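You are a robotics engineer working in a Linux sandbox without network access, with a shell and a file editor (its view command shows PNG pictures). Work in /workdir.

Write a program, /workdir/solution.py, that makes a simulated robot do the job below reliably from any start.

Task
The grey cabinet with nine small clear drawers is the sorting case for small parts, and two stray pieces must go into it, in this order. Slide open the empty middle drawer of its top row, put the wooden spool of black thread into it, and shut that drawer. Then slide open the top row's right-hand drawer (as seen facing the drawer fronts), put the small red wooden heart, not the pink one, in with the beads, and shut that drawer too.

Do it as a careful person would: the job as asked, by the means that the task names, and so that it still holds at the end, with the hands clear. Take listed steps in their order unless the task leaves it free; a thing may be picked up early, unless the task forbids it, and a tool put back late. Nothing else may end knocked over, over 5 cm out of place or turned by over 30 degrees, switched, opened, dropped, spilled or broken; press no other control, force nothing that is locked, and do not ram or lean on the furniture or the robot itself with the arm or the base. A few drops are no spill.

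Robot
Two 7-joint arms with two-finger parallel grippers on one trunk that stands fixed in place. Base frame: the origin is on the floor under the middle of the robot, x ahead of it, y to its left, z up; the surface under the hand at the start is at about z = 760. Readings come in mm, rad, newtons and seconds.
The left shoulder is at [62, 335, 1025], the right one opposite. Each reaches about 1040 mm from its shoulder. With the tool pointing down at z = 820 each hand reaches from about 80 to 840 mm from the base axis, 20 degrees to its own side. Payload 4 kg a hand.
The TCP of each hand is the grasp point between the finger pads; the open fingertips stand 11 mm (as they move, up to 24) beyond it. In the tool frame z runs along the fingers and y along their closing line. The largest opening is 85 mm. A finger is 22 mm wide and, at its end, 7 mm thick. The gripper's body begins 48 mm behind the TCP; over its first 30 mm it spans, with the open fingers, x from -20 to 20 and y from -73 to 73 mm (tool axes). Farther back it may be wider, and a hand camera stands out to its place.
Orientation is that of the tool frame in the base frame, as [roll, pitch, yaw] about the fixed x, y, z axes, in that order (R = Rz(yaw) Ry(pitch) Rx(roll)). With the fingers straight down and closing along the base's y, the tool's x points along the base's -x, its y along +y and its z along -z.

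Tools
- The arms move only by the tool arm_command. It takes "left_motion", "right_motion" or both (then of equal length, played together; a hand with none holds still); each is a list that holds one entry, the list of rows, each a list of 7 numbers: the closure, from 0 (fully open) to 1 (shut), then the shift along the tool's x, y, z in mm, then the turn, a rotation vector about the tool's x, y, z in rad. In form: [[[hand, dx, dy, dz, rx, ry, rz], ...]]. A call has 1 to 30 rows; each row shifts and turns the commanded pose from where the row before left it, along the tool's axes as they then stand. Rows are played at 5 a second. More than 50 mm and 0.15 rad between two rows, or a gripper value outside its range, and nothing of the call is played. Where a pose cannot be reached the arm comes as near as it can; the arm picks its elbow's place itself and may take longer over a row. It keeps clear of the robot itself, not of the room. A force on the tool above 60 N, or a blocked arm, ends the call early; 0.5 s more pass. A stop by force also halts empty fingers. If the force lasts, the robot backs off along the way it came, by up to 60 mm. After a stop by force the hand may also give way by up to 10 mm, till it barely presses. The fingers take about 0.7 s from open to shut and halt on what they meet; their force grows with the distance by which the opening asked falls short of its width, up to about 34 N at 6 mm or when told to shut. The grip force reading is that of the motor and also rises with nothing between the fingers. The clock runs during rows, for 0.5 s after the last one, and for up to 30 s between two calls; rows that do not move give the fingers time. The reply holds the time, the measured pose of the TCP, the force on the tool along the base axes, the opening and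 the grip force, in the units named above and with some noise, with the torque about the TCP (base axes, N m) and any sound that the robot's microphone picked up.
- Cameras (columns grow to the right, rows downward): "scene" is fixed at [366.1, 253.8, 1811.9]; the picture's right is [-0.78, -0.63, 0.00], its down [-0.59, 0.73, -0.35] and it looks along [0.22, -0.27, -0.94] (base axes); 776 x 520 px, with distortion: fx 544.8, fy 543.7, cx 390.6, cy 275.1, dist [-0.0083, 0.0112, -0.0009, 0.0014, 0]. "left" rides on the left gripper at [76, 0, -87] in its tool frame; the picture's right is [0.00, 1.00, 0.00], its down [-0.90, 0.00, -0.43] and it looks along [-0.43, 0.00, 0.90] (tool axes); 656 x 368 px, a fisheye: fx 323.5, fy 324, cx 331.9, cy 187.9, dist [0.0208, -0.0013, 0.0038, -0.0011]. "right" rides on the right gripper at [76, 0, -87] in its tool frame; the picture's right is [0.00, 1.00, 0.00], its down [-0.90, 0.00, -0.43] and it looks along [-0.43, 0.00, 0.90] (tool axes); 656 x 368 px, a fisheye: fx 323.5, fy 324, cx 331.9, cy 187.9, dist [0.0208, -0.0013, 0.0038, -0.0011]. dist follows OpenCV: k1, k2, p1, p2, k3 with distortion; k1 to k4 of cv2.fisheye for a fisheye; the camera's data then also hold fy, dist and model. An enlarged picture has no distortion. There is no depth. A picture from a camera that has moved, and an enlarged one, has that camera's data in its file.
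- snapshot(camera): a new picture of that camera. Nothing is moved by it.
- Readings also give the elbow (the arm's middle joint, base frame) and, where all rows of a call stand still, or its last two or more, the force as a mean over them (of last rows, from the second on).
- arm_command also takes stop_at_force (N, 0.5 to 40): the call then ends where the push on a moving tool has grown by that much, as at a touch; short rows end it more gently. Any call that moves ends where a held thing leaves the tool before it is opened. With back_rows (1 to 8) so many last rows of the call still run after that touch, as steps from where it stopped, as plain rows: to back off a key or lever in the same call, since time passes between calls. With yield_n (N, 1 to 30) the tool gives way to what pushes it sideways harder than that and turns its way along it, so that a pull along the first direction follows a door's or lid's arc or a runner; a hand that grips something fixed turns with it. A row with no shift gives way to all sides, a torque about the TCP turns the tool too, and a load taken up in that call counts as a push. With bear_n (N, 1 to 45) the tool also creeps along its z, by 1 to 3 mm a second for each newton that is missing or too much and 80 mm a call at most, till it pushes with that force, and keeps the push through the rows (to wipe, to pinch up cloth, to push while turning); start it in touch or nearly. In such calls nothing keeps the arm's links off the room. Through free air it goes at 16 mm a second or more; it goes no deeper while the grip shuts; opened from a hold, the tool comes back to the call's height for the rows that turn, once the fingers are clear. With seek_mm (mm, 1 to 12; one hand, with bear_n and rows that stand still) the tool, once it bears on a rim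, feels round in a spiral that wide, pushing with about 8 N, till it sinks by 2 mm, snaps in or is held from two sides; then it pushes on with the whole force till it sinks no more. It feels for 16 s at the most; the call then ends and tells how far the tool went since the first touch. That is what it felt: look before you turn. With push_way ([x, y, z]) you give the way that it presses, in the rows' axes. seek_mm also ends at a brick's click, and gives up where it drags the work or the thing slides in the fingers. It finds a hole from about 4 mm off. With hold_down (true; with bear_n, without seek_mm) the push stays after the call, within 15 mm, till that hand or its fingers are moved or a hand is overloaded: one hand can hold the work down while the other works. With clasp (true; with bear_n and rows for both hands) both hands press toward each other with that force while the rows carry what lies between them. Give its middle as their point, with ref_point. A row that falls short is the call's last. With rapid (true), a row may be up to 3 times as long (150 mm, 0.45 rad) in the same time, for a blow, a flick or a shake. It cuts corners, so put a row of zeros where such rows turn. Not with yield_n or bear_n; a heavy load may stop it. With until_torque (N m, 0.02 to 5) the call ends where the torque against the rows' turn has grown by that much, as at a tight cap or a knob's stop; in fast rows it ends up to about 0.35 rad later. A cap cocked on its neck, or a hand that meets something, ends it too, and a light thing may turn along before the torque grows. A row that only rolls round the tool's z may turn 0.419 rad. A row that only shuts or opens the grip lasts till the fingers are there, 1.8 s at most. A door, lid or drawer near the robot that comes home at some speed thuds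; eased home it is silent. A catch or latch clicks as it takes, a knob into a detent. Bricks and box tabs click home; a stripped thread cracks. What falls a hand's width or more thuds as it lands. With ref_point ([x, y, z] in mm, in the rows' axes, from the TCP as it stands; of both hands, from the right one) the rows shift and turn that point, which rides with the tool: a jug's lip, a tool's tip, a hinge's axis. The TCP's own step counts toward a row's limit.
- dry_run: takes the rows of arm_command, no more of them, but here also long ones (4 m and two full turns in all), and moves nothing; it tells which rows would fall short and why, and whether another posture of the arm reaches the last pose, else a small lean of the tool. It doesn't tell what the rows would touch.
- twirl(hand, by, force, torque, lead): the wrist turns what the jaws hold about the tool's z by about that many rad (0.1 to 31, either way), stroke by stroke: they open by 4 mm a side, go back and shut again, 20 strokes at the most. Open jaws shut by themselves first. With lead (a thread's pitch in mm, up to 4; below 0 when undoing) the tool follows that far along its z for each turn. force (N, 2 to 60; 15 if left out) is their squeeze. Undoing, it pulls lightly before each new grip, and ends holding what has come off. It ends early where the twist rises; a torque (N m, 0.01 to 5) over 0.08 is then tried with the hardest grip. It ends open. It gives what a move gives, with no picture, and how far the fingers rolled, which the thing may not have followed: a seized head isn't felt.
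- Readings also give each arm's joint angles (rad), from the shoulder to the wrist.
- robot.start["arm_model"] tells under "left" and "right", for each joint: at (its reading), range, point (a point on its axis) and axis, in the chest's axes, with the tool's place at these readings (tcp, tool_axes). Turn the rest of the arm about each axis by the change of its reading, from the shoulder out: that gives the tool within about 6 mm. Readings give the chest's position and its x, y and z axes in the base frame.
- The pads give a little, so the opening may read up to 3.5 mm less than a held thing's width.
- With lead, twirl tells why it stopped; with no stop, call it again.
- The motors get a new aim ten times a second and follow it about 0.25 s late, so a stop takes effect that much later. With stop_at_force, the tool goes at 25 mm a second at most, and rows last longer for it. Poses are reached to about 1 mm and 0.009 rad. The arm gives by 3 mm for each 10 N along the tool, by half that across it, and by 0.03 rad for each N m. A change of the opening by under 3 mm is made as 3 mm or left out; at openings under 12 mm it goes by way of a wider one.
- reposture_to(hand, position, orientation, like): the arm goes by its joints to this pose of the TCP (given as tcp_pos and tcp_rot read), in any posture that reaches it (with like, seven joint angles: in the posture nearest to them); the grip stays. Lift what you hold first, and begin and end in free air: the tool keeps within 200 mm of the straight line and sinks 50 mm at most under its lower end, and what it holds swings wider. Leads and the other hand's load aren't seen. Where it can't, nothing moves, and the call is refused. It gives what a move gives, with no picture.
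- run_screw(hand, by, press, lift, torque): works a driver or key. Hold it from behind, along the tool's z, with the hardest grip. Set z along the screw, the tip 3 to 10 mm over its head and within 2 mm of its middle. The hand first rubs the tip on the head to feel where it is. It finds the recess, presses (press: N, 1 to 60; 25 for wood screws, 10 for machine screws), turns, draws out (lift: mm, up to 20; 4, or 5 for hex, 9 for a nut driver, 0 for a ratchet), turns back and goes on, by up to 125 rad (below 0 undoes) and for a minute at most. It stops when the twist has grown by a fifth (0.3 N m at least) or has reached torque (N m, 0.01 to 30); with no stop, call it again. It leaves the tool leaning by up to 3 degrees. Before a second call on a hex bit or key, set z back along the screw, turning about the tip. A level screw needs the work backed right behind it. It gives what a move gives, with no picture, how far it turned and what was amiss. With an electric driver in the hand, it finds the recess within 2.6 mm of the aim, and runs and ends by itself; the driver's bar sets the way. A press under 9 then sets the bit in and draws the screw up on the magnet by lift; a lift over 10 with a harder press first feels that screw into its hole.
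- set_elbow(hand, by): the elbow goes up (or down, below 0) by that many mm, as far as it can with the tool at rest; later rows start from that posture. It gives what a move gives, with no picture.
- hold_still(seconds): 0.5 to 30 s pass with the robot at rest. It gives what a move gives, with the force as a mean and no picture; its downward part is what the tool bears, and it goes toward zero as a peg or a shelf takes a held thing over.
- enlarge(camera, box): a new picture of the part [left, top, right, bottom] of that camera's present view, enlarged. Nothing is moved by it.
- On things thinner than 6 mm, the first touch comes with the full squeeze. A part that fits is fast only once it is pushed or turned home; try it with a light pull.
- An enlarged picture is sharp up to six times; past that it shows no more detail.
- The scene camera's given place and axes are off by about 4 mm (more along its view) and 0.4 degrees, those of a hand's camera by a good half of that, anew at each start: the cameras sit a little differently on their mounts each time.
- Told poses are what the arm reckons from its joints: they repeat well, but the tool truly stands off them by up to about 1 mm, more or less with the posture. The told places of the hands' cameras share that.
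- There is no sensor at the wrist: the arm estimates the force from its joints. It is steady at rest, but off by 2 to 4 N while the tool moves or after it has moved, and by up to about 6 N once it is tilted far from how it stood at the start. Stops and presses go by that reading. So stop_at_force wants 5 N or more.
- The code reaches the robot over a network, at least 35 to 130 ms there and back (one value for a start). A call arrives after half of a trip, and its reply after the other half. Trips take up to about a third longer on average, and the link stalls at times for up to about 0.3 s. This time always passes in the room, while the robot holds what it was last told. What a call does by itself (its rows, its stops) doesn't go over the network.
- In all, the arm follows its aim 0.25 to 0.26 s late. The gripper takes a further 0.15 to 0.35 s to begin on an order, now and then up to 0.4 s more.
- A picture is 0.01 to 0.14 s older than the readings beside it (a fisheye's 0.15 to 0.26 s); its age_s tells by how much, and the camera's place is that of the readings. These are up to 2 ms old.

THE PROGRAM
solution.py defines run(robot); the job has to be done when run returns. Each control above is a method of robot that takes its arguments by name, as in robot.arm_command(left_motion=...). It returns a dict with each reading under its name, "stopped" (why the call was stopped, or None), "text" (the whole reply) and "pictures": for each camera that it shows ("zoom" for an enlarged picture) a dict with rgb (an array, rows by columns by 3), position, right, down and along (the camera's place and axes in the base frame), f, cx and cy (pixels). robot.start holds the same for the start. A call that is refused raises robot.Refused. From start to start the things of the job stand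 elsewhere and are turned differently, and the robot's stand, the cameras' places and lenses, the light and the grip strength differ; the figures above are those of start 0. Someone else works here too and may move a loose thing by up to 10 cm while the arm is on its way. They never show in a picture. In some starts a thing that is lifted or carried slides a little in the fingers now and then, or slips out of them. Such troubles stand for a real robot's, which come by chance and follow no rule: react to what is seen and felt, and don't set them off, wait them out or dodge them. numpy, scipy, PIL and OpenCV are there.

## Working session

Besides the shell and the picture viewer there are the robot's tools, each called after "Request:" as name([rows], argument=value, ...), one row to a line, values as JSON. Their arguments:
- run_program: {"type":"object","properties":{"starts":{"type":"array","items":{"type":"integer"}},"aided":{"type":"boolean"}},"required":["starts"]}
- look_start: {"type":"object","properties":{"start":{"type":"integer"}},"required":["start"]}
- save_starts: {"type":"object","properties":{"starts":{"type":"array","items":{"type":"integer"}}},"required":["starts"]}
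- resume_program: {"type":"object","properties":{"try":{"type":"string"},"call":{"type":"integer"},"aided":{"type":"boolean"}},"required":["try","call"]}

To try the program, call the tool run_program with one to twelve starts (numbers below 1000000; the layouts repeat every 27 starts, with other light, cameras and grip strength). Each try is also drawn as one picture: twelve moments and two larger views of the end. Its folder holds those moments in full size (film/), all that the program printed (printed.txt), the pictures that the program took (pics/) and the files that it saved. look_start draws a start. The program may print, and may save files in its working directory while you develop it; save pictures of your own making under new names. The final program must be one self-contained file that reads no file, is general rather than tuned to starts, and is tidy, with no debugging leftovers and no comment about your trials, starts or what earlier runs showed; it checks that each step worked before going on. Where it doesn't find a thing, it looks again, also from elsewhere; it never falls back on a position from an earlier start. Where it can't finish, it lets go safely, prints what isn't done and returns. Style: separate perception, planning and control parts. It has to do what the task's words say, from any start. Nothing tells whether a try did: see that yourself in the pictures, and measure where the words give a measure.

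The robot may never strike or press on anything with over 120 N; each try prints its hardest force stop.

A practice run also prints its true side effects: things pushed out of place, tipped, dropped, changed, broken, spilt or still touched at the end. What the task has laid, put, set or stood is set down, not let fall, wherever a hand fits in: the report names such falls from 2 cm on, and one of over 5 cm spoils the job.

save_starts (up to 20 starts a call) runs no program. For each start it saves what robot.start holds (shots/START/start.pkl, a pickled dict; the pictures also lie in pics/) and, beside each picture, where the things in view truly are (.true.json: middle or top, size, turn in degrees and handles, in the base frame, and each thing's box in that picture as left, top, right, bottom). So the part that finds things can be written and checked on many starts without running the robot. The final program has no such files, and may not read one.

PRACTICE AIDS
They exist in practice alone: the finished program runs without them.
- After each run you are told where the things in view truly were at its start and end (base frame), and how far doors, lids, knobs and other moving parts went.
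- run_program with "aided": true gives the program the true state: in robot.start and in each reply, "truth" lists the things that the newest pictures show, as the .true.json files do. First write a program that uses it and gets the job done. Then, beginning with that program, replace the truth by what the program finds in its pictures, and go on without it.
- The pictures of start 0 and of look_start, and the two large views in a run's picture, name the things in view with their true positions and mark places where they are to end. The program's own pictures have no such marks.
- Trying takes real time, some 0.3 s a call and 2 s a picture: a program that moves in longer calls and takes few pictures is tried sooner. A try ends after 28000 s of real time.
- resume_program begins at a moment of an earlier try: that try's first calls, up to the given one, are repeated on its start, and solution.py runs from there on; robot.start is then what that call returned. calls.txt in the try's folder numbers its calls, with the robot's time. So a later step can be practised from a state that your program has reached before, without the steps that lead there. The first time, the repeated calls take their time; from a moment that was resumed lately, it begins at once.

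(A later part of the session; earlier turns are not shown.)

View /workdir/view/crop.png

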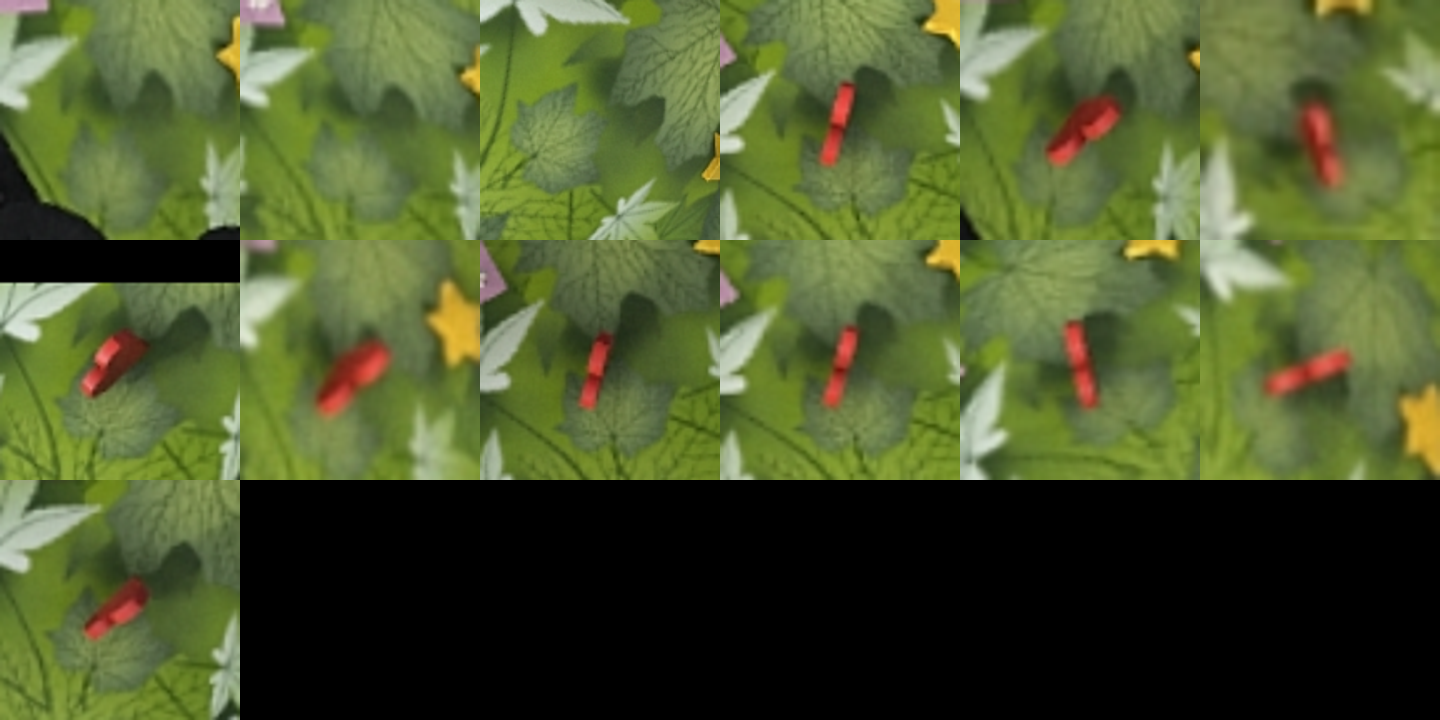

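```bash
cd /workdir; wc -l src/*.py; cat src/10_head.py src/20_geometry.py src/40_planning.py
```

```text
   13 src/10_head.py
  170 src/20_geometry.py
   60 src/30_picture.py
  147 src/31_cabinet.py
  158 src/32_pieces.py
  369 src/40_planning.py
  162 src/50_control.py
  311 src/60_job.py
 1390 total
"""Put the thread spool and the red heart into their drawers of the sorting cabinet.

Parts: geometry and models, perception, planning, control, and the job itself.
Lengths are in mm, angles in rad, forces in N, all in the base frame unless said otherwise.
"""
from dataclasses import dataclass, field, replace
from itertools import islice

import cv2
import numpy as np
from scipy.optimize import least_squares, minimize
from scipy.spatial.transform import Rotation


# ======================================================================================
# Geometry and models
# ======================================================================================

TABLE_Z = 760.0
UP = np.array([0.0, 0.0, 1.0])


class Trouble(Exception):
    """A step did not work out, but may when tried again."""


class Hopeless(Exception):
    """The job cannot be finished."""


def turn(vector):
    return Rotation.from_rotvec(vector).as_matrix()


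def turn_z(angle):
    c, s = np.cos(angle), np.sin(angle)
    return np.array([[c, -s, 0.0], [s, c, 0.0], [0.0, 0.0, 1.0]])


def wrap(angle):
    return (angle + np.pi) % (2 * np.pi) - np.pi


def grid(*axes):
    """All combinations of the values on the axes, one to a row."""
    return np.stack(np.meshgrid(*axes, indexing="ij"), -1).reshape(-1, len(axes)).astype(float)


@dataclass(frozen=True)
class Pose:
    p: np.ndarray
    R: np.ndarray

    def to_base(self, points):
        return np.asarray(points, float) @ self.R.T + self.p

    def to_local(self, points):
        return (np.asarray(points, float) - self.p) @ self.R

    def moved(self, shift):
        return Pose(self.p + shift, self.R)

    def backed(self, distance):
        return self.moved(-distance * self.R[:, 2])

    def gap(self, other):
        """The shift (base axes) and the rotation vector (own axes) that lead to the other."""
        return other.p - self.p, Rotation.from_matrix(self.R.T @ other.R).as_rotvec()

    def near(self, other, distance, angle):
        shift, rotation = self.gap(other)
        return np.linalg.norm(shift) < distance and np.linalg.norm(rotation) < angle

    def toward(self, other, share):
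        shift, rotation = self.gap(other)
        return Pose(self.p + share * shift, self.R @ turn(share * rotation))


def tool_axes(tilt, heading):
    """Fingers `tilt` off straight down toward `heading`, closing level, camera ahead or on top."""
    c, s = np.cos(tilt), np.sin(tilt)
    return turn_z(heading) @ np.array([[c, 0.0, s], [0.0, -1.0, 0.0], [s, 0.0, -c]])


# The cabinet's frame: origin on the table under the middle of the drawer fronts,
# x into the cabinet, y to the left as seen from the front, z up.
MIDDLE, RIGHT = 0, -1
DRAWERS = [(column, row) for row in range(3) for column in (1, 0, -1)]
COLUMN_PITCH, ROW_PITCH = 116.0, 69.0
CABINET_DEPTH, CABINET_HALF_WIDTH, CABINET_HEIGHT = 148.0, 179.0, 220.0
LABEL_Z, LABEL_WIDTH, LABEL_HEIGHT = 194.7, 51.0, 14.0
TAB_Z, TAB_WIDTH, TAB_DEPTH = 184.0, 67.0, 18.0
FLOOR_Z, RIM_Z, INNER_HALF_WIDTH = 153.0, 210.0, 51.0
TRAVEL = 117.0


@dataclass(frozen=True)
class Cabinet:
    x: float
    y: float
    yaw: float
    slides: dict = field(default_factory=dict)  # column of the top row -> how far it is out

    @property
    def pose(self):
        return Pose(np.array([self.x, self.y, TABLE_Z]), turn_z(self.yaw))

    def out(self, column, row=0):
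        return self.slides.get(column, 0.0) if row == 0 else 0.0

    def with_slide(self, column, slide):
        return replace(self, slides={**self.slides, column: slide})

    def at(self, column, row, x, y, z):
        """A point of a drawer; x counts from its front, z as if it were in the top row."""
        return self.pose.to_base([x - self.out(column, row), y + column * COLUMN_PITCH,
                                  z - row * ROW_PITCH])

    def label(self, column, row=0):
        return self.at(column, row, 0.0, 0.0, LABEL_Z)

    def covers(self, point, margin=0.0):
        x, y, _ = self.pose.to_local(point)
        return -margin < x < CABINET_DEPTH + margin and abs(y) < CABINET_HALF_WIDTH + margin

    def in_drawer(self, column, point):
        """Whether a point lies inside the part of a top drawer that is pulled out."""
        x, y, z = self.pose.to_local(point) - [0, column * COLUMN_PITCH, 0]
        return -self.out(column) < x < 12 and abs(y) < INNER_HALF_WIDTH and FLOOR_Z < z < RIM_Z


def circle(radius, z, count=24):
    angle = np.linspace(0, 2 * np.pi, count, endpoint=False)
    return np.column_stack([radius * np.cos(angle), radius * np.sin(angle), np.full(count, z)])


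def heart_outline(z):
    t = np.linspace(0, 2 * np.pi, 48, endpoint=False)
    y = 13 * np.cos(t) - 5 * np.cos(2 * t) - 2 * np.cos(3 * t) - np.cos(4 * t) + 2.5
    return np.column_stack([16 * np.sin(t) * np.abs(np.sin(t)) ** 1.7, y, np.full(len(t), z)])


# A piece's frame has its origin in the middle. The spool's axis is z; the heart lies in
# the x-y plane with its tip toward -y.
SPOOL_RADIUS, SPOOL_LENGTH, FLANGE, BORE_RADIUS = 13.7, 43.0, 4.0, 2.5
THREAD_RADIUS, THREAD_LENGTH, BARREL_RADIUS = 11.6, 29.0, 8.0
HEART_THICKNESS = 5.0
BEAD_HEIGHT, BEADS_DEPTH = 19.0, 58.0


@dataclass(frozen=True, eq=False)
class Piece:
    name: str
    column: int
    hand: str  # the one on its drawer's side
    hull: np.ndarray


SPOOL = Piece("spool", MIDDLE, "left",
              np.vstack([circle(SPOOL_RADIUS, side * SPOOL_LENGTH / 2) for side in (-1, 1)]))
HEART = Piece("red heart", RIGHT, "right",
              np.vstack([heart_outline(side * HEART_THICKNESS / 2)[::2] for side in (-1, 1)]))


@dataclass(frozen=True)
class Sighting:
    piece: Piece
    pose: Pose
    level: float  # height of what it rests on
    match: float  # 0 to 1, how well its model fits the picture

    @property
    def lying(self):
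        return abs(self.pose.R[2, 2]) < 0.5

    @property
    def stowed(self):
        return self.level > TABLE_Z

    @property
    def sure(self):
        return self.match > (0.78 if self.piece is HEART else 0.55)



# ======================================================================================
# Planning
# ======================================================================================

# ---- The hands and what is in their way ----------------------------------------------

SIDES = {"left": 1.0, "right": -1.0}
FULL_OPENING, PAD_HALF_WIDTH = 85.0, 11.0
UPPER_ARM, FOREARM, WRIST_TO_TCP = 421.0, 314.0, 309.5
CAMERA_PLACE, CAMERA_AXIS = np.array([76.0, 0.0, -87.0]), np.array([-0.43, 0.0, 0.903])


def fingertip(opening):
    """How far the fingertips stand beyond the TCP."""
    return float(np.interp(opening, [0, 30, 50, 67, 85], [24, 23, 20.5, 17.5, 11]))


def box_surface(*ranges):
    points = grid(*(np.linspace(low, high, int((high - low) / 22) + 2) for low, high in ranges))
    return points[np.any((points == points.min(0)) | (points == points.max(0)), 1)]


HAND_BODY = np.vstack([box_surface((-20, 20), (-73, 73), (-100, -66)),     # knuckles
                       box_surface((-54, 45), (-45, 45), (-260, -88)),     # wrist
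                       box_surface((62, 98), (-13, 13), (-117, -84)),      # camera
                       box_surface((35, 80), (-45, 45), (-170, -145))])    # camera's base


def hand_shape(opening):
    """Points on the outside of a hand, in the tool frame."""
    back = np.concatenate([np.arange(0.0, 36.0, 9.0), np.arange(36.0, 66.0, 2.0), np.arange(66.0, 91.0, 8.0)])
    stations = [0, 37, 43, 47, 53, 90]
    half_width = np.interp(back, stations, [PAD_HALF_WIDTH, PAD_HALF_WIDTH, 15, 15, 15, 19])
    outside = np.minimum(opening / 2 + np.interp(back, stations, [7, 11, 26, 29.5, 32.5, 51]), 73)
    fingers = [np.column_stack([x * half_width, y * outside, fingertip(opening) - back])
               for x in (-1, 1) for y in (-1, 1)]
    return np.vstack(fingers + [HAND_BODY])


def outer_boxes(cabinet):
    """The cabinet with its tabs, and its open drawers as solids, in the cabinet's frame."""
    far_corner, lowest_tab = (CABINET_DEPTH, CABINET_HALF_WIDTH, CABINET_HEIGHT), TAB_Z - 2 * ROW_PITCH - 5
    boxes = [[(0, -CABINET_HALF_WIDTH, 0), far_corner], [(-TAB_DEPTH, -CABINET_HALF_WIDTH, lowest_tab), far_corner]]
    for column, slide in cabinet.slides.items():
        y, half = column * COLUMN_PITCH, INNER_HALF_WIDTH + 4
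        boxes.append([(-slide - TAB_DEPTH, y - half, FLOOR_Z - 5), (0, y + half, RIM_Z + 2)])
    return np.array(boxes, float)


def inner_boxes(cabinet, column):
    """What lies round the inside of an open top drawer, in the cabinet's frame."""
    y, far = column * COLUMN_PITCH, 400.0
    return np.array([[(-2, -far, 0), (far, far, CABINET_HEIGHT)],
                     [(-far, y + INNER_HALF_WIDTH, 0), (far, far, RIM_Z)],
                     [(-far, -far, 0), (far, y - INNER_HALF_WIDTH, RIM_Z)],
                     [(-far, -far, 0), (2 - cabinet.out(column), far, RIM_Z)]], float)


def clearance(cabinet, boxes, shape, poses):
    """The least distance between a shape at these poses and the boxes."""
    points = cabinet.pose.to_local(np.vstack([pose.to_base(shape) for pose in poses]))
    gaps = (np.maximum(np.maximum(low - points, points - high), 0.0) for low, high in boxes)
    return float(np.sqrt(min(np.einsum("ij,ij->i", gap, gap).min() for gap in gaps)))


# ---- The arms and their ways ---------------------------------------------------------

# The arms mirror each other, so one set of joint angles serves for both.
SURVEY_JOINTS = np.array([0.5, 0.1, 0.0, 1.8, 0.0, 0.8, 2.6])
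HOME_JOINTS = np.array([-0.64, 0.39, -0.65, 1.70, 0.27, 0.96, -0.09])
EASY_JOINTS = np.array([[-2.2, 2.2], [0.08, 1.9], [-1.6, 1.6], [0.15, 2.49],
                        [-2.6, 2.6], [-1.95, 1.95], [-2.9, 2.9]])


def line(start, goal):
    shift, rotation = start.gap(goal)
    count = int(max(np.linalg.norm(shift) / 20, np.linalg.norm(rotation) / 0.12)) + 2
    return [start.toward(goal, share) for share in np.linspace(0, 1, count)]


class Arm:
    """An arm's kinematics, to foresee how its joints move while the tool follows a way."""

    def __init__(self, start, name):
        model = start["arm_model"][name]
        chest = Pose(np.array(start["chest position"], float), np.array(start["chest axes"], float).T)
        self.side, self.zero = SIDES[name], np.array(model["at"])
        self.points, self.axes = chest.to_base(model["point"]), np.array(model["axis"]) @ chest.R.T
        u, _, vt = np.linalg.svd(chest.R @ np.array(model["tool_axes"]).T)
        self.tool = Pose(chest.to_base(model["tcp"]), u @ vt)
        self.home = Pose(np.array([520.0, self.side * 400, TABLE_Z + 220]), tool_axes(np.radians(10), 0.0))

    def forward(self, joints):
        """The tool's pose and its Jacobian, with lengths in units of the forearm."""
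        R, p, axes, points = np.eye(3), np.zeros(3), [], []
        for axis, point, step in zip(self.axes, self.points, turn(self.axes * (joints - self.zero)[:, None])):
            axes.append(R @ axis)
            points.append(R @ point + p)
            R, p = R @ step, R @ (point - step @ point) + p
        tool = Pose(R @ self.tool.p + p, R @ self.tool.R)
        return tool, np.vstack([np.cross(axes, tool.p - points).T / FOREARM, np.transpose(axes)])

    def follow(self, joints, poses):
        """The joints after straight lines through the poses; None if they are not easy to follow."""
        for pose in (pose for start, goal in zip(poses, poses[1:]) for pose in line(start, goal)):
            before = joints
            for _ in range(2):
                tool, jacobian = self.forward(joints)
                shift, rotation = tool.gap(pose)
                error = np.append(shift / FOREARM, tool.R @ rotation)
                joints = joints + jacobian.T @ np.linalg.solve(jacobian @ jacobian.T + 1e-4 * np.eye(6), error)
            beyond = (joints < EASY_JOINTS[:, 0]) | (joints > EASY_JOINTS[:, 1])
            if beyond.any() or np.abs(joints - before).max() > 0.6:
                return None
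        return joints

    def strain(self, pose):
        """A cost for poses where the arm is folded, stretched, or has its upper arm upright."""
        wrist = pose.backed(WRIST_TO_TCP).p - self.points[1]
        span = np.linalg.norm(wrist)
        if not 262 < span < 726:
            return np.inf
        lean = (np.arccos(wrist[2] / span)
                - np.arccos((UPPER_ARM ** 2 + span ** 2 - FOREARM ** 2) / (2 * UPPER_ARM * span)))
        return max(0, 370 - span) / 40 + max(0, span - 670) / 25 + max(0, 0.25 - lean) * 8


def cheapest_first(entries):
    return [item for cost, item in sorted(entries, key=lambda entry: entry[0]) if np.isfinite(cost)]


def clear_routes(arm, cabinet, shape, start, goal):
    """Ways from start to goal that keep clear of the cabinet, as lists of poses, short ones first."""
    boxes, back = outer_boxes(cabinet), -cabinet.pose.R[:, 0]
    margin = min(20.0, 0.8 * clearance(cabinet, boxes, shape, [start, goal]))

    def detours(pose):
        levels = (pose.p[2], start.p[2], goal.p[2], TABLE_Z + CABINET_HEIGHT + 60)
        rises = {max(0.0, level - pose.p[2]) for level in levels}
        return [pose.moved(distance * back + rise * UP) for distance in (0, 50, 110, 180) for rise in rises]

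    def cost(a, b):
        legs = np.linalg.norm(np.diff([start.p, a.p, b.p, goal.p], axis=0), axis=1)
        return legs @ [1.05, 1.0, 1.05] / 60 + (arm.strain(a) + arm.strain(a.toward(b, 0.5)) + arm.strain(b)) / 3

    for route in cheapest_first((cost(a, b), [start, a, b, goal]) for a in detours(start) for b in detours(goal)):
        if all(clearance(cabinet, boxes, shape, line(a, b)) >= margin for a, b in zip(route, route[1:])):
            yield route


def plan_route(arm, joints, cabinet, shape, start, goal, then=()):
    """A clear way that the arm follows with ease, and `then` too, with the joints at its end.

    Without one, both are None.
    """
    for route in islice(clear_routes(arm, cabinet, shape, start, goal), 8):
        after = arm.follow(joints, route + list(then))
        if after is not None:
            return route, after
    return None, None


# ---- Where to look from --------------------------------------------------------------

def survey_poses(arm):
    """Views over the table, with the camera on the robot's side of the hand."""
    return [Pose(np.array([x, arm.side * y, TABLE_Z + z]), tool_axes(np.radians(-tilt), np.pi))
            for x, y, z, tilt in ((450, 150, 360, 30), (480, 80, 340, 38), (450, 230, 400, 35))]


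def view_poses(arm, cabinet, point, distance):
    """Clear poses, with their costs, from which the hand's camera looks straight at a point."""
    boxes, shape = outer_boxes(cabinet), hand_shape(FULL_OPENING)
    for tilt, heading in np.radians(grid([0, 10, 25, 40, 52], np.arange(-90, 91, 30))):
        axes = tool_axes(tilt, heading)
        eye = point - distance * axes @ CAMERA_AXIS
        pose = Pose(eye - axes @ CAMERA_PLACE, axes)
        cost = arm.strain(pose) + 2 * abs(tilt - 0.7) + 0.5 * abs(heading) - arm.side * point[1] / 100
        in_front = pose.p[0] < cabinet.x + 20 and abs(pose.p[1]) < 520
        if (np.isfinite(cost) and in_front and not hidden_by_cabinet(cabinet, eye, point)
                and clearance(cabinet, boxes, shape, [pose]) > 25):
            yield cost, pose


def search_points(cabinet):
    """Points of the table whose views together cover what the hands can reach."""
    return cabinet.pose.to_base([(-90, 0, 0), (-120, 270, 0), (-120, -270, 0), (-280, 230, 0),
                                 (-280, -230, 0), (-280, 0, 0), (60, 300, 0), (60, -300, 0)])


# ---- Drawers -------------------------------------------------------------------------

OPEN_SLIDE, OPEN_ENOUGH, SHUT_SLIDE, SHUT_ENOUGH = TRAVEL - 4.0, 105.0, -2.0, 1.2


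def tab_pose(cabinet, column, back=0.0, up=0.0):
    """The pose that pinches a top drawer's tab by its ends, or one drawn back from it."""
    return Pose(cabinet.at(column, 0, -TAB_DEPTH - 3.6 - back, 0.0, TAB_Z + 1 + up),
                tool_axes(np.radians(58), cabinet.yaw))


def front_views(cabinet, column):
    """Poses from which the camera sees the cabinet's front, the usual one first."""
    aside = cabinet.pose.R[:, 1] * (50 if column == RIGHT else 25)
    return [tab_pose(cabinet, column, 110, 40), tab_pose(cabinet, column, 110, 70).moved(aside),
            tab_pose(cabinet, column, 125, 15).moved(-aside / 2)]


# ---- Taking a piece and setting it down ----------------------------------------------

LOOK_BACK, LIFT = 70.0, 55.0
FETCH_COST = 30.0  # of a grasp that does not fit into the drawer, and only gets the piece into the open


@dataclass(frozen=True)
class Grasp:
    hand: str
    piece: Piece
    tilt: float
    heading: float
    pose: Pose
    width: float
    load: np.ndarray  # the piece's hull in the tool frame
    cost: float = 0.0
    headroom: bool = True

    @property
    def opening(self):
        return self.width + 20

    @property
    def release(self):
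        return self.width + (4.5 if self.piece is HEART else 7.0)

    def fits(self, width):
        """Whether fingers that halt at this width hold the piece; they may pass between flanges."""
        return (self.width if self.piece is HEART else 2 * BARREL_RADIUS + 3) - 7 < width < self.width + 7

    @property
    def look(self):
        return self.pose.backed(LOOK_BACK)

    @property
    def lifted(self):
        """High enough to be carried: straight up, or without headroom back the way the hand came."""
        start = self.pose if self.headroom else self.look
        return start.moved(max(0.0, self.pose.p[2] + LIFT - start.p[2]) * UP)

    @property
    def shape(self):
        return np.vstack([hand_shape(self.width), self.load])


def make_grasp(hand, sighting, tilt, heading):
    """The fingers' lowest corners keep a gap to the table; their line crosses the piece's middle."""
    gap, crossing = (1.0, 25.0) if sighting.piece is HEART else (3.0, 14.0) if sighting.lying else (14.0, 34.0)
    axes, hull = tool_axes(tilt, heading), sighting.pose.to_base(sighting.piece.hull)
    across = (hull - sighting.pose.p) @ axes[:, 1]
    middle = sighting.pose.p + axes[:, 1] * (across.max() + across.min()) / 2
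    tips_height = gap + PAD_HALF_WIDTH * np.sin(tilt)
    lead = min((crossing - tips_height) * np.tan(tilt), 8.5)
    tips = np.append(middle[:2], sighting.level + tips_height) + lead * turn_z(heading)[:, 0]
    pose = Pose(tips, axes).backed(fingertip(np.ptp(across)))
    return Grasp(hand, sighting.piece, tilt, heading, pose, float(np.ptp(across)), pose.to_local(hull))


def grasp_headings(sighting):
    """Headings that give a steady grip, with their costs."""
    if sighting.piece is HEART:
        yaw = np.arctan2(sighting.pose.R[1, 0], sighting.pose.R[0, 0])
        return [(wrap(yaw + k * np.pi / 4), (1.5, 4.0, 0.0, 4.0)[k % 4]) for k in range(8)]
    if sighting.lying:
        yaw = np.arctan2(sighting.pose.R[1, 2], sighting.pose.R[0, 2])
        return [(wrap(yaw + k * np.pi / 8), (0, 15, np.inf, 15, 4, 15, np.inf, 15)[k % 8]) for k in range(16)]
    return [(heading, 0.0) for heading in np.radians(np.arange(-120, 121, 15))]


def placement_pose(cabinet, grasp, tilt):
    """The held piece just over the drawer's floor: mid-drawer, or in the free part behind the beads."""
    axes, column = tool_axes(tilt, cabinet.yaw), grasp.piece.column
    spot = cabinet.at(column, 0, cabinet.out(column) * (0.7 if column == RIGHT else 0.55), 0.0, FLOOR_Z + 1)
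    middle = axes @ (grasp.load.mean(0) * [1, 0, 1])
    return Pose(spot - np.append(middle[:2], (grasp.shape @ axes[2]).min()), axes)


def over_rim(pose):
    return pose.moved((RIM_Z - FLOOR_Z + 16) * UP)


def low_pose(cabinet, grasp, back, aside):
    """The held piece low over the table, so far in front of the cabinet and beside its drawer."""
    axes = tool_axes(min(grasp.tilt, np.radians(30)), cabinet.yaw)
    height = LIFT - (grasp.shape @ axes[2]).min()
    return Pose(cabinet.pose.to_base([-back, grasp.piece.column * COLUMN_PITCH + aside, height]), axes)


def waiting_pose(arm, cabinet, grasp):
    """Where a hand waits with its piece, leaving the drawer to the other hand."""
    return low_pose(cabinet, grasp, 190.0, arm.side * 300)


def low_approach(cabinet, grasp, start, place):
    """Poses that keep a piece low, where a slip does least harm, till it is beside its drawer."""
    side = np.copysign(1.0, cabinet.pose.to_local(start.p)[1] - grasp.piece.column * COLUMN_PITCH)
    low, over = low_pose(cabinet, grasp, 140.0, side * 160), over_rim(place)
    return [low, Pose(np.append(low.p[:2], over.p[2]), over.R), over, place]


def plan_placement(arm, cabinet, grasp):
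    """Where the hand lets go in the open drawer, with a cost; the pose is None if nothing fits."""
    boxes = inner_boxes(cabinet, grasp.piece.column)
    shape = np.vstack([hand_shape(grasp.release), grasp.load])
    best = (np.inf, None)
    for tilt in np.radians(np.arange(0, 51, 5)):
        lowest = placement_pose(cabinet, grasp, tilt)
        cost = (arm.strain(over_rim(lowest)) + 12 * max(0.0, tilt - 0.62)
                + abs(tilt - grasp.tilt) * (6 if grasp.piece is HEART else 20))
        for rise in np.arange(0.0, 20.0, 1.5):
            pose = lowest.moved(rise * UP)
            if cost + rise / 4 < best[0] and clearance(cabinet, boxes, shape, [pose]) > 1.0:
                best = (cost + rise / 4, pose)
    return best


def ranked_grasps(arms, cabinet, sighting, bias):
    """Grasps that keep clear of the cabinet, the best first; `bias` adds a cost to each."""
    boxes, piece, grasps = outer_boxes(cabinet), sighting.piece, []
    opened = cabinet.with_slide(piece.column, OPEN_SLIDE)
    tilts = np.radians([0, 10, 20, 30, 42, 56] if piece is HEART else [0, 10, 15, 20, 25, 30, 35, 45, 60])
    for name, arm in arms.items():
        for tilt in tilts:
            placing = {}
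            for heading, cost in grasp_headings(sighting):
                grasp = make_grasp(name, sighting, tilt, heading)
                cost += arm.strain(grasp.pose) + arm.strain(grasp.look) + 0.6 * abs(heading) + bias(grasp)
                if not np.isfinite(cost):
                    continue
                room = min(clearance(cabinet, boxes, hand_shape(FULL_OPENING), [grasp.look]),
                           clearance(cabinet, boxes, hand_shape(grasp.opening), line(grasp.look, grasp.pose)))
                if room < 3:
                    continue
                size = round(grasp.width / 10)
                if size not in placing:
                    placing[size] = min(plan_placement(arm, opened, grasp)[0], FETCH_COST)
                cost += placing[size] + max(0.0, 25 - room) / 6 + (0 if name == piece.hand else 3)
                cost += 4 * (tilt > 0) + 14 * tilt if piece is HEART else tilt
                headroom = clearance(cabinet, boxes, grasp.shape, line(grasp.pose, grasp.lifted)) > 15
                grasps.append(replace(grasp, cost=cost, headroom=headroom))
    return cheapest_first((grasp.cost, grasp) for grasp in grasps)


def can_carry(arm, joints, cabinet, start, grasp):
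    """Whether the arm, from this posture, can take the piece so and bring it where the grasp allows."""
    shut = cabinet.out(grasp.piece.column) < OPEN_ENOUGH
    opened = cabinet.with_slide(grasp.piece.column, OPEN_SLIDE) if shut else cabinet
    _, place = plan_placement(arm, opened, grasp)
    legs = [(cabinet, hand_shape(FULL_OPENING), [grasp.look, grasp.pose, grasp.lifted])]
    if shut or place is None:
        legs.append((cabinet, grasp.shape, [waiting_pose(arm, cabinet, grasp)]))
    if place is not None:
        legs.append((opened, grasp.shape, [over_rim(place), place]))
    for state, shape, poses in legs:
        _, joints = plan_route(arm, joints, state, shape, start, poses[0], poses[1:])
        if joints is None:
            return False
        start = poses[-1]
    return True
```

```bash
cd /workdir; cat src/50_control.py src/60_job.py
```

```text
# ======================================================================================
# Control
# ======================================================================================

class Hand:
    """One arm with its gripper and its camera."""

    def __init__(self, robot, name):
        self.robot, self.name, self.arm = robot, name, Arm(robot.start, name)
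        self.mount = np.zeros(6)
        self.grasp = None    # how it holds a piece, while it does
        self.lost_at = None  # where a piece has just slipped out of it
        self.read(robot.start)
        self.aim, self.opening = self.pose, FULL_OPENING

    @property
    def shape(self):
        return self.grasp.shape if self.grasp else hand_shape(self.opening)

    def read(self, reply):
        self.pose = Pose(np.array(reply[f"{self.name}_tcp_pos"], float),
                         Rotation.from_euler("xyz", reply[f"{self.name}_tcp_rot"]).as_matrix())
        self.joints = np.array(reply[f"{self.name}_joint angles"], float)
        self.width, self.stopped = reply[f"{self.name}_gripper_width"], reply["stopped"]

    def correct_aim(self):
        """In free air: takes out the error that long ways leave between the aim and the true place."""
        if np.linalg.norm(self.pose.p - self.aim.p) > 1.0:
            self.aim = Pose(self.pose.p, self.aim.R)

    def check_hold(self):
        if self.grasp and self.width < 10:
            piece, self.grasp, self.lost_at = self.grasp.piece, None, self.pose.p
            raise Trouble(f"the {piece.name} slipped out of the {self.name} hand")

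    def play(self, poses, **options):
        """Runs through the poses, one to a row. False if the arm was stopped or fell short."""
        closure = float(np.clip(1 - self.opening / FULL_OPENING, 0, 1))
        for first in range(0, len(poses), 30):
            part, rows = poses[first:first + 30], []
            for last, pose in zip([self.aim] + part, part):
                shift, rotation = last.gap(pose)
                rows.append([closure, *(last.R.T @ shift).tolist(), *rotation.tolist()])
            self.read(self.robot.arm_command(**{f"{self.name}_motion": [rows]}, **options))
            arrived = not self.stopped and self.pose.near(part[-1], 8.0, 0.05)
            self.aim = part[-1] if arrived else self.pose
            self.check_hold()
            if not arrived:
                return False
        return True

    def steps(self, goals, stride):
        """Poses along straight lines through the goals, eased at the ends of each."""
        poses, ramp = [], [0.4] if stride > 3 else []
        for start, goal in zip([self.aim, *goals], goals):
            shift, rotation = start.gap(goal)
            rows = max(np.linalg.norm(shift) / stride, np.linalg.norm(rotation) / 0.13)
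            if rows > 0.01:
                sizes = np.cumsum(ramp + [1.0] * int(np.ceil(rows)) + ramp)
                poses += [start.toward(goal, share) for share in sizes / sizes[-1]]
        return poses

    def move(self, *goals, stride=35.0):
        if not self.play(self.steps(goals, min(stride, 22.0) if self.grasp else stride)):
            raise Trouble(f"the {self.name} arm did not get through: {self.stopped or 'it fell short'}")

    def feel(self, goal, stride, force=6.0):
        """Moves slowly toward the goal and stops at a touch. True if it got there untouched."""
        return self.play(self.steps([goal], stride), stop_at_force=force)

    def reposture(self, pose, joints):
        try:
            self.read(self.robot.reposture_to(
                hand=self.name, position=pose.p.tolist(), like=joints.tolist(),
                orientation=Rotation.from_matrix(pose.R).as_euler("xyz").tolist()))
        except self.robot.Refused as refusal:
            raise Trouble(f"the {self.name} arm cannot change its posture: {refusal}") from refusal
        self.aim = pose if self.pose.near(pose, 5.0, 0.03) else self.pose

    def grip(self, opening):
        self.opening = opening
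        self.play([self.aim] * 2)

    def release(self, opening):
        self.grasp = None
        self.grip(opening)

    def rest(self):
        self.read(self.robot.hold_still(seconds=0.5))
        self.correct_aim()
        self.check_hold()

    def snapshot(self):
        self.rest()
        return self.robot.snapshot(camera=self.name)["pictures"][self.name]

    def picture(self):
        return Picture(self.snapshot(), self.mount)

    def take(self, grasp):
        """From the grasp's look pose: closes on the piece and lifts it. False if that failed."""
        self.opening = grasp.opening
        self.move(grasp.look, grasp.pose.backed(35), stride=15.0)
        above = grasp.pose.moved(6 * UP) if grasp.piece is HEART else grasp.pose
        if self.feel(above, 5.0) and (grasp.piece is not HEART or self.find_table(grasp)):
            self.grip(0.0)
            if grasp.fits(self.width):
                self.grasp = replace(grasp, width=max(self.width, grasp.width - 2))
            else:
                self.grip(grasp.opening)
        self.draw_back(grasp.lifted)
        return self.grasp is not None

    def draw_back(self, pose):
        """Leaves a tight place, and does so even if the piece is lost on the way."""
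        try:
            self.move(pose, stride=12.0)
        except Trouble:
            self.move(pose, stride=12.0)
            raise

    def find_table(self, grasp):
        """Touches the table, then rises by as much as the fingertips sink in closing, and a little."""
        sinking = (fingertip(grasp.width) - fingertip(grasp.opening)) * np.cos(grasp.tilt)
        self.feel(grasp.pose.moved(-10 * UP), 1.0, force=5.0)
        height = self.pose.p[2] + sinking + 0.9 - grasp.pose.p[2]
        if not self.stopped or height > 3.0:
            return False
        self.aim = self.pose
        self.move(grasp.pose.moved(height * UP), stride=3.0)
        return True

    def set_down(self, pose):
        """Lowers the held piece to the pose, or till it touches, and lets go. False if it stuck high."""
        start, opening = self.aim, self.grasp.release
        try:
            if self.feel(pose.moved(16 * UP), 5.0):
                self.feel(pose, 1.5, force=5.0)
            if self.pose.p[2] < pose.p[2] + BEAD_HEIGHT + 6:
                self.release(opening)
        finally:
            self.draw_back(Pose(np.append(self.aim.p[:2], start.p[2]), self.aim.R))
        return self.grasp is None

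    def pull_tab(self, pinch, shift):
        """Pinches a drawer's tab, moves it by the shift and lets go. Returns the shift that it made."""
        away = 30 * np.cross(pinch.R[:, 1], UP) + 5 * UP
        self.opening = FULL_OPENING
        self.move(pinch.moved(away))
        made = np.zeros(3)
        if self.feel(pinch, 5.0):
            self.grip(0.0)
            if abs(self.width - TAB_WIDTH) < 6:
                length = np.linalg.norm(shift)
                if self.play(self.steps([pinch.moved(shift * max(0.0, 1 - 8 / length))], 7.0)):
                    self.play(self.steps([pinch.moved(shift)], 2.0))
                made = self.pose.p - pinch.p
            self.grip(FULL_OPENING)
        self.move(self.aim.moved(away), stride=15.0)
        return made


# ======================================================================================
# The job
# ======================================================================================

class Job:
    def __init__(self, robot):
        self.robot = robot
        self.hands = {name: Hand(robot, name) for name in SIDES}
        self.cabinet = None
        self.pictures = []     # not yet searched for every piece; they give hints only
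        self.last_seen = {}    # piece -> where it was last seen or held
        self.failed = []       # grasps that did not work
        self.released = set()  # pieces that left the hand in or over their drawer

    def other(self, hand):
        return self.hands["right" if hand.name == "left" else "left"]

    # ---- Getting about ---------------------------------------------------------------

    def go_home(self, hand):
        """Brings an empty hand to its place at the side, in the posture that ways start from."""
        arm = hand.arm
        if not hand.aim.near(arm.home, 5.0, 0.05):
            route, _ = plan_route(arm, hand.joints, self.cabinet, hand.shape, hand.aim, arm.home)
            route = route or next(clear_routes(arm, self.cabinet, hand.shape, hand.aim, arm.home), None)
            if route is None:
                raise Trouble(f"the {hand.name} hand has no clear way back")
            hand.opening = FULL_OPENING
            hand.play(hand.steps(route, 35.0))
        if not hand.aim.near(arm.home, 5.0, 0.05) or np.abs(hand.joints - HOME_JOINTS).max() > 0.35:
            if hand.pose.p[2] < TABLE_Z + 150 or hand.pose.p[0] > self.cabinet.x - 150:
                hand.move(hand.aim.moved([-60.0, 0.0, max(0.0, arm.home.p[2] + 60 - hand.pose.p[2])]))
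            hand.reposture(arm.home, HOME_JOINTS)

    def travel(self, hand, goal, then=()):
        """Moves a hand through free air, with the other one out of its way."""
        if not self.other(hand).grasp:
            self.go_home(self.other(hand))
        route, _ = plan_route(hand.arm, hand.joints, self.cabinet, hand.shape, hand.aim, goal, then)
        if route is None and not hand.grasp:
            self.go_home(hand)
            route, _ = plan_route(hand.arm, hand.joints, self.cabinet, hand.shape, hand.aim, goal, then)
        if route is None:
            raise Trouble(f"the {hand.name} hand has no way to {goal.p.round()}")
        hand.move(*route)
        hand.correct_aim()

    # ---- The cabinet -----------------------------------------------------------------

    def overview(self, hand, pose):
        """A picture with the wrist turned over, and the cabinet in it; None if it isn't there."""
        hand.reposture(pose, SURVEY_JOINTS)
        data = hand.snapshot()
        hand.reposture(hand.arm.home, HOME_JOINTS)
        rough = search_cabinet(Picture(data))
        return (data, rough) if len(measure_labels(Picture(data), rough, 8.0)) >= 5 else None

    def calibrate(self, hand, overview):
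        """Adds a view from the front, and finds from both how the hand's camera sits."""
        self.cabinet = self.cabinet or overview[1]
        for view in front_views(self.cabinet, MIDDLE):
            self.travel(hand, view)
            data = hand.snapshot()
            result = calibrate_mount([overview, (data, search_cabinet(Picture(data)))])
            if result:
                hand.mount, self.cabinet = result
                self.pictures += [Picture(overview[0], hand.mount), Picture(data, hand.mount)]
                break
        self.go_home(hand)
        return result is not None

    def survey(self):
        """Finds the cabinet, and with it how each hand's camera sits."""
        waiting = list(self.hands.values())
        for poses in zip(*(survey_poses(hand.arm) for hand in self.hands.values())):
            views = [(hand, self.overview(hand, pose))
                     for hand, pose in zip(self.hands.values(), poses) if hand in waiting]
            waiting = [hand for hand, view in views if not (view and self.calibrate(hand, view))]
            if not waiting:
                return
        raise Trouble("the cabinet is not seen by both hands")

    def look_at_drawer(self, hand, column):
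        """Measures where the cabinet stands and how far the drawer is out."""
        for view in front_views(self.cabinet, column):
            self.travel(hand, view, [tab_pose(self.cabinet, column)])
            picture = hand.picture()
            found = (fit_cabinet(picture, self.cabinet, column)
                     or fit_cabinet(picture, replace(search_cabinet(picture), slides=self.cabinet.slides), column))
            if found:
                self.cabinet = found
                return picture
        raise Trouble("the drawer fronts are not seen")

    def slide(self, hand, column, opened):
        """Opens or shuts a top drawer, and sees that it is so."""
        for stroke in range(5):
            self.look_at_drawer(hand, column)
            out, inward = self.cabinet.out(column), self.cabinet.pose.R[:, 0]
            if out >= OPEN_ENOUGH if opened else out <= SHUT_ENOUGH:
                return
            if stroke < 4:
                shift = (out - (OPEN_SLIDE if opened else SHUT_SLIDE)) * inward
                made = hand.pull_tab(tab_pose(self.cabinet, column), shift)
                self.cabinet = self.cabinet.with_slide(column, max(0.0, out - made @ inward))
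        raise Trouble(f"the drawer does not {'open' if opened else 'shut'}")

    # ---- Finding a piece -------------------------------------------------------------

    def look_at(self, point, distance):
        """A picture of a place by the hand that sees it best; None if neither can."""
        views = cheapest_first((cost, (hand, pose)) for hand in self.hands.values()
                               for cost, pose in view_poses(hand.arm, self.cabinet, point, distance))
        for hand, pose in views[:6]:
            if plan_route(hand.arm, HOME_JOINTS, self.cabinet, hand_shape(FULL_OPENING), hand.arm.home, pose)[0]:
                self.travel(hand, pose)
                return hand.picture()
        return None

    def hints(self, piece, pictures):
        """Places that look like the piece, those that most pictures agree on first."""
        found = [s for picture in pictures if picture
                 for s in find_piece(picture, piece, self.cabinet) if s.match > 0.5]
        votes = [sum(other.match - 0.4 for other in found if np.linalg.norm(other.pose.p - s.pose.p) < 25) + s.match
                 for s in found]
        return [s.pose.p for s in cheapest_first(zip(np.negative(votes), found))]

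    def places_to_inspect(self, piece):
        """Ever wider guesses at where the piece is; each look is only taken when its turn comes."""
        if piece in self.last_seen:
            yield self.last_seen[piece]
            if self.cabinet.out(piece.column) > 30:
                yield self.cabinet.at(piece.column, 0, self.cabinet.out(piece.column) / 2, 0.0, FLOOR_Z + 10)
        else:
            yield from self.hints(piece, self.pictures)[:3]
        for hand in self.hands.values():
            self.go_home(hand)
        scene = Picture(self.robot.snapshot(camera="scene")["pictures"]["scene"])
        yield from self.hints(piece, [scene] + [hand.picture() for hand in self.hands.values()])[:4]
        for point in search_points(self.cabinet):
            yield from self.hints(piece, [self.look_at(point, 380.0)])[:2]

    def sight(self, piece, picture):
        """The piece, if a picture shows it beyond doubt and from close by."""
        for sighting in find_piece(picture, piece, self.cabinet):
            if sighting.sure and np.linalg.norm(sighting.pose.p - picture.pose.p) < 430:
                self.last_seen[piece] = sighting.pose.p
                return sighting
        return None

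    def note_slip(self, piece):
        """After a slip, the piece is first sought straight below where it happened."""
        for hand in self.hands.values():
            if hand.lost_at is not None:
                below, hand.lost_at = np.append(hand.lost_at[:2], TABLE_Z + 10), None
                if self.cabinet.in_drawer(piece.column, below + FLOOR_Z * UP):
                    below += FLOOR_Z * UP
                    self.released.add(piece)
                self.last_seen[piece] = below

    def find(self, piece):
        self.note_slip(piece)
        inspected = []
        for point in self.places_to_inspect(piece):
            if sum(np.linalg.norm(point - other) < 30 for other in inspected) < 2:
                picture = self.look_at(point, 230.0 if point[2] > TABLE_Z + FLOOR_Z else 300.0)
                sighting = picture and self.sight(piece, picture)
                if sighting:
                    return sighting
                inspected.append(point)
        return None

    # ---- Moving a piece --------------------------------------------------------------

    def choose_grasp(self, sighting, cabinet, current=None):
        """The best grasp that can be carried through; it keeps to the current one where it can."""
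        def bias(grasp):
            cost = 8.0 * sum(grasp.pose.near(other.pose, 20.0, 0.5) for other in self.failed)
            return cost + (2.0 if current and not grasp.pose.near(current.pose, 200.0, 0.08) else 0.0)

        arms = {name: hand.arm for name, hand in self.hands.items()}
        for grasp in ranked_grasps(arms, cabinet, sighting, bias)[:12]:
            arm = arms[grasp.hand]
            if can_carry(arm, HOME_JOINTS, cabinet, arm.home, grasp):
                return grasp
        return None

    def pick(self, grasp):
        """Takes the piece, after a look from just above it has shown it where the grasp expects it."""
        for _ in range(4):
            hand = self.hands[grasp.hand]
            hand.opening = FULL_OPENING
            if not can_carry(hand.arm, hand.joints, self.cabinet, hand.aim, grasp):
                self.go_home(hand)
            self.travel(hand, grasp.look, [grasp.pose])
            sighting = self.sight(grasp.piece, hand.picture())
            aimed, grasp = grasp, sighting and self.choose_grasp(sighting, self.cabinet, grasp)
            if grasp is None:
                raise Trouble(f"the {aimed.piece.name} is no longer where it can be taken")
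            if grasp.hand == aimed.hand and grasp.pose.near(aimed.pose, 12.0, 0.2):
                if hand.take(grasp):
                    return hand
                self.failed.append(grasp)
                break
        raise Trouble(f"the fingers missed the {grasp.piece.name}")

    def put(self, hand):
        """Sets the held piece down in its open drawer. True if it is then seen there."""
        hand.rest()
        piece = hand.grasp.piece
        _, place = plan_placement(hand.arm, self.cabinet, hand.grasp)
        if place is None:
            raise Trouble(f"the hand does not fit into the drawer with the {piece.name}")
        low, *rest = low_approach(self.cabinet, hand.grasp, hand.aim, place)
        if plan_route(hand.arm, hand.joints, self.cabinet, hand.shape, hand.aim, low, rest)[0]:
            self.travel(hand, low, rest)
        self.travel(hand, over_rim(place), [place])
        if not hand.set_down(place):
            raise Trouble(f"the {piece.name} met something on its way into the drawer")
        self.released.add(piece)
        self.last_seen[piece] = place.p
        hand.grip(FULL_OPENING)
        sighting = self.sight(piece, hand.picture())
        return bool(sighting and sighting.stowed)

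    def put_back(self, hand):
        """Sets a held piece down on the table."""
        grasp, waiting = hand.grasp, waiting_pose(hand.arm, self.cabinet, hand.grasp)
        self.travel(hand, waiting)
        hand.set_down(waiting.moved(-LIFT * UP))
        self.last_seen[grasp.piece] = np.append(waiting.p[:2], TABLE_Z + 10)

    def bring(self, sighting):
        """Opens the drawer and puts the piece in; one that the drawer would cover is taken first."""
        piece = sighting.piece
        opener = self.hands[piece.hand]
        late, early = (self.choose_grasp(sighting, self.cabinet.with_slide(piece.column, slide))
                       for slide in (OPEN_SLIDE, 0.0))
        if late and (early is None or late.cost < early.cost + 2):
            if self.cabinet.out(piece.column) < OPEN_ENOUGH:
                self.slide(opener, piece.column, opened=True)
            return self.put(self.pick(late))
        if early is None:
            raise Trouble(f"the {piece.name} lies where no hand can take it")
        if self.cabinet.out(piece.column) > SHUT_ENOUGH:
            self.slide(opener, piece.column, opened=False)
        hand = self.pick(early)
        self.travel(hand, waiting_pose(hand.arm, self.cabinet, hand.grasp))
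        self.slide(self.other(hand), piece.column, opened=True)
        return self.put(hand)

    def stow(self, piece):
        """Finds the piece and, unless it is in its drawer already, brings it there."""
        sighting = self.find(piece)
        if sighting is None:
            if piece not in self.released:
                raise Hopeless(f"the {piece.name} is nowhere to be seen")
            print(f"The {piece.name} went into its drawer, but is not seen there.")
        elif not sighting.stowed:
            self.released.discard(piece)
            if not self.bring(sighting):
                raise Trouble(f"the {piece.name} is not seen in its drawer")

    def shut(self, piece):
        self.slide(self.hands[piece.hand], piece.column, opened=False)

    # ---- Keeping at it ---------------------------------------------------------------

    def free_hands(self):
        for hand in self.hands.values():
            if hand.grasp:
                self.put_back(hand)
            if hand.opening < FULL_OPENING:
                hand.grip(FULL_OPENING)

    def persist(self, step, tries=8):
        for _ in range(tries):
            try:
                self.free_hands()
                return step()
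            except Trouble as trouble:
                print(f"Trouble: {trouble}.")
        raise Hopeless("a step went wrong time and again")

    def withdraw(self):
        if self.cabinet:
            for hand in self.hands.values():
                self.go_home(hand)


def run(robot):
    job = Job(robot)
    steps = [("find the cabinet", job.survey),
             ("put the spool into the top middle drawer", lambda: job.stow(SPOOL)),
             ("shut the top middle drawer", lambda: job.shut(SPOOL)),
             ("put the red heart into the top right drawer", lambda: job.stow(HEART)),
             ("shut the top right drawer", lambda: job.shut(HEART)),
             ("see that the top middle drawer has stayed shut", lambda: job.shut(SPOOL))]
    try:
        while steps:
            job.persist(steps[0][1])
            steps.pop(0)
        print("Done: both pieces are in their drawers, and the drawers are shut.")
    except (Hopeless, robot.Refused) as reason:
        print(f"Stopped: {reason}. Not done: {'; '.join(name for name, _ in steps)}.")
    try:
        job.persist(job.withdraw, tries=3)
    except (Hopeless, robot.Refused) as reason:
        print(f"The hands are not withdrawn: {reason}.")
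```

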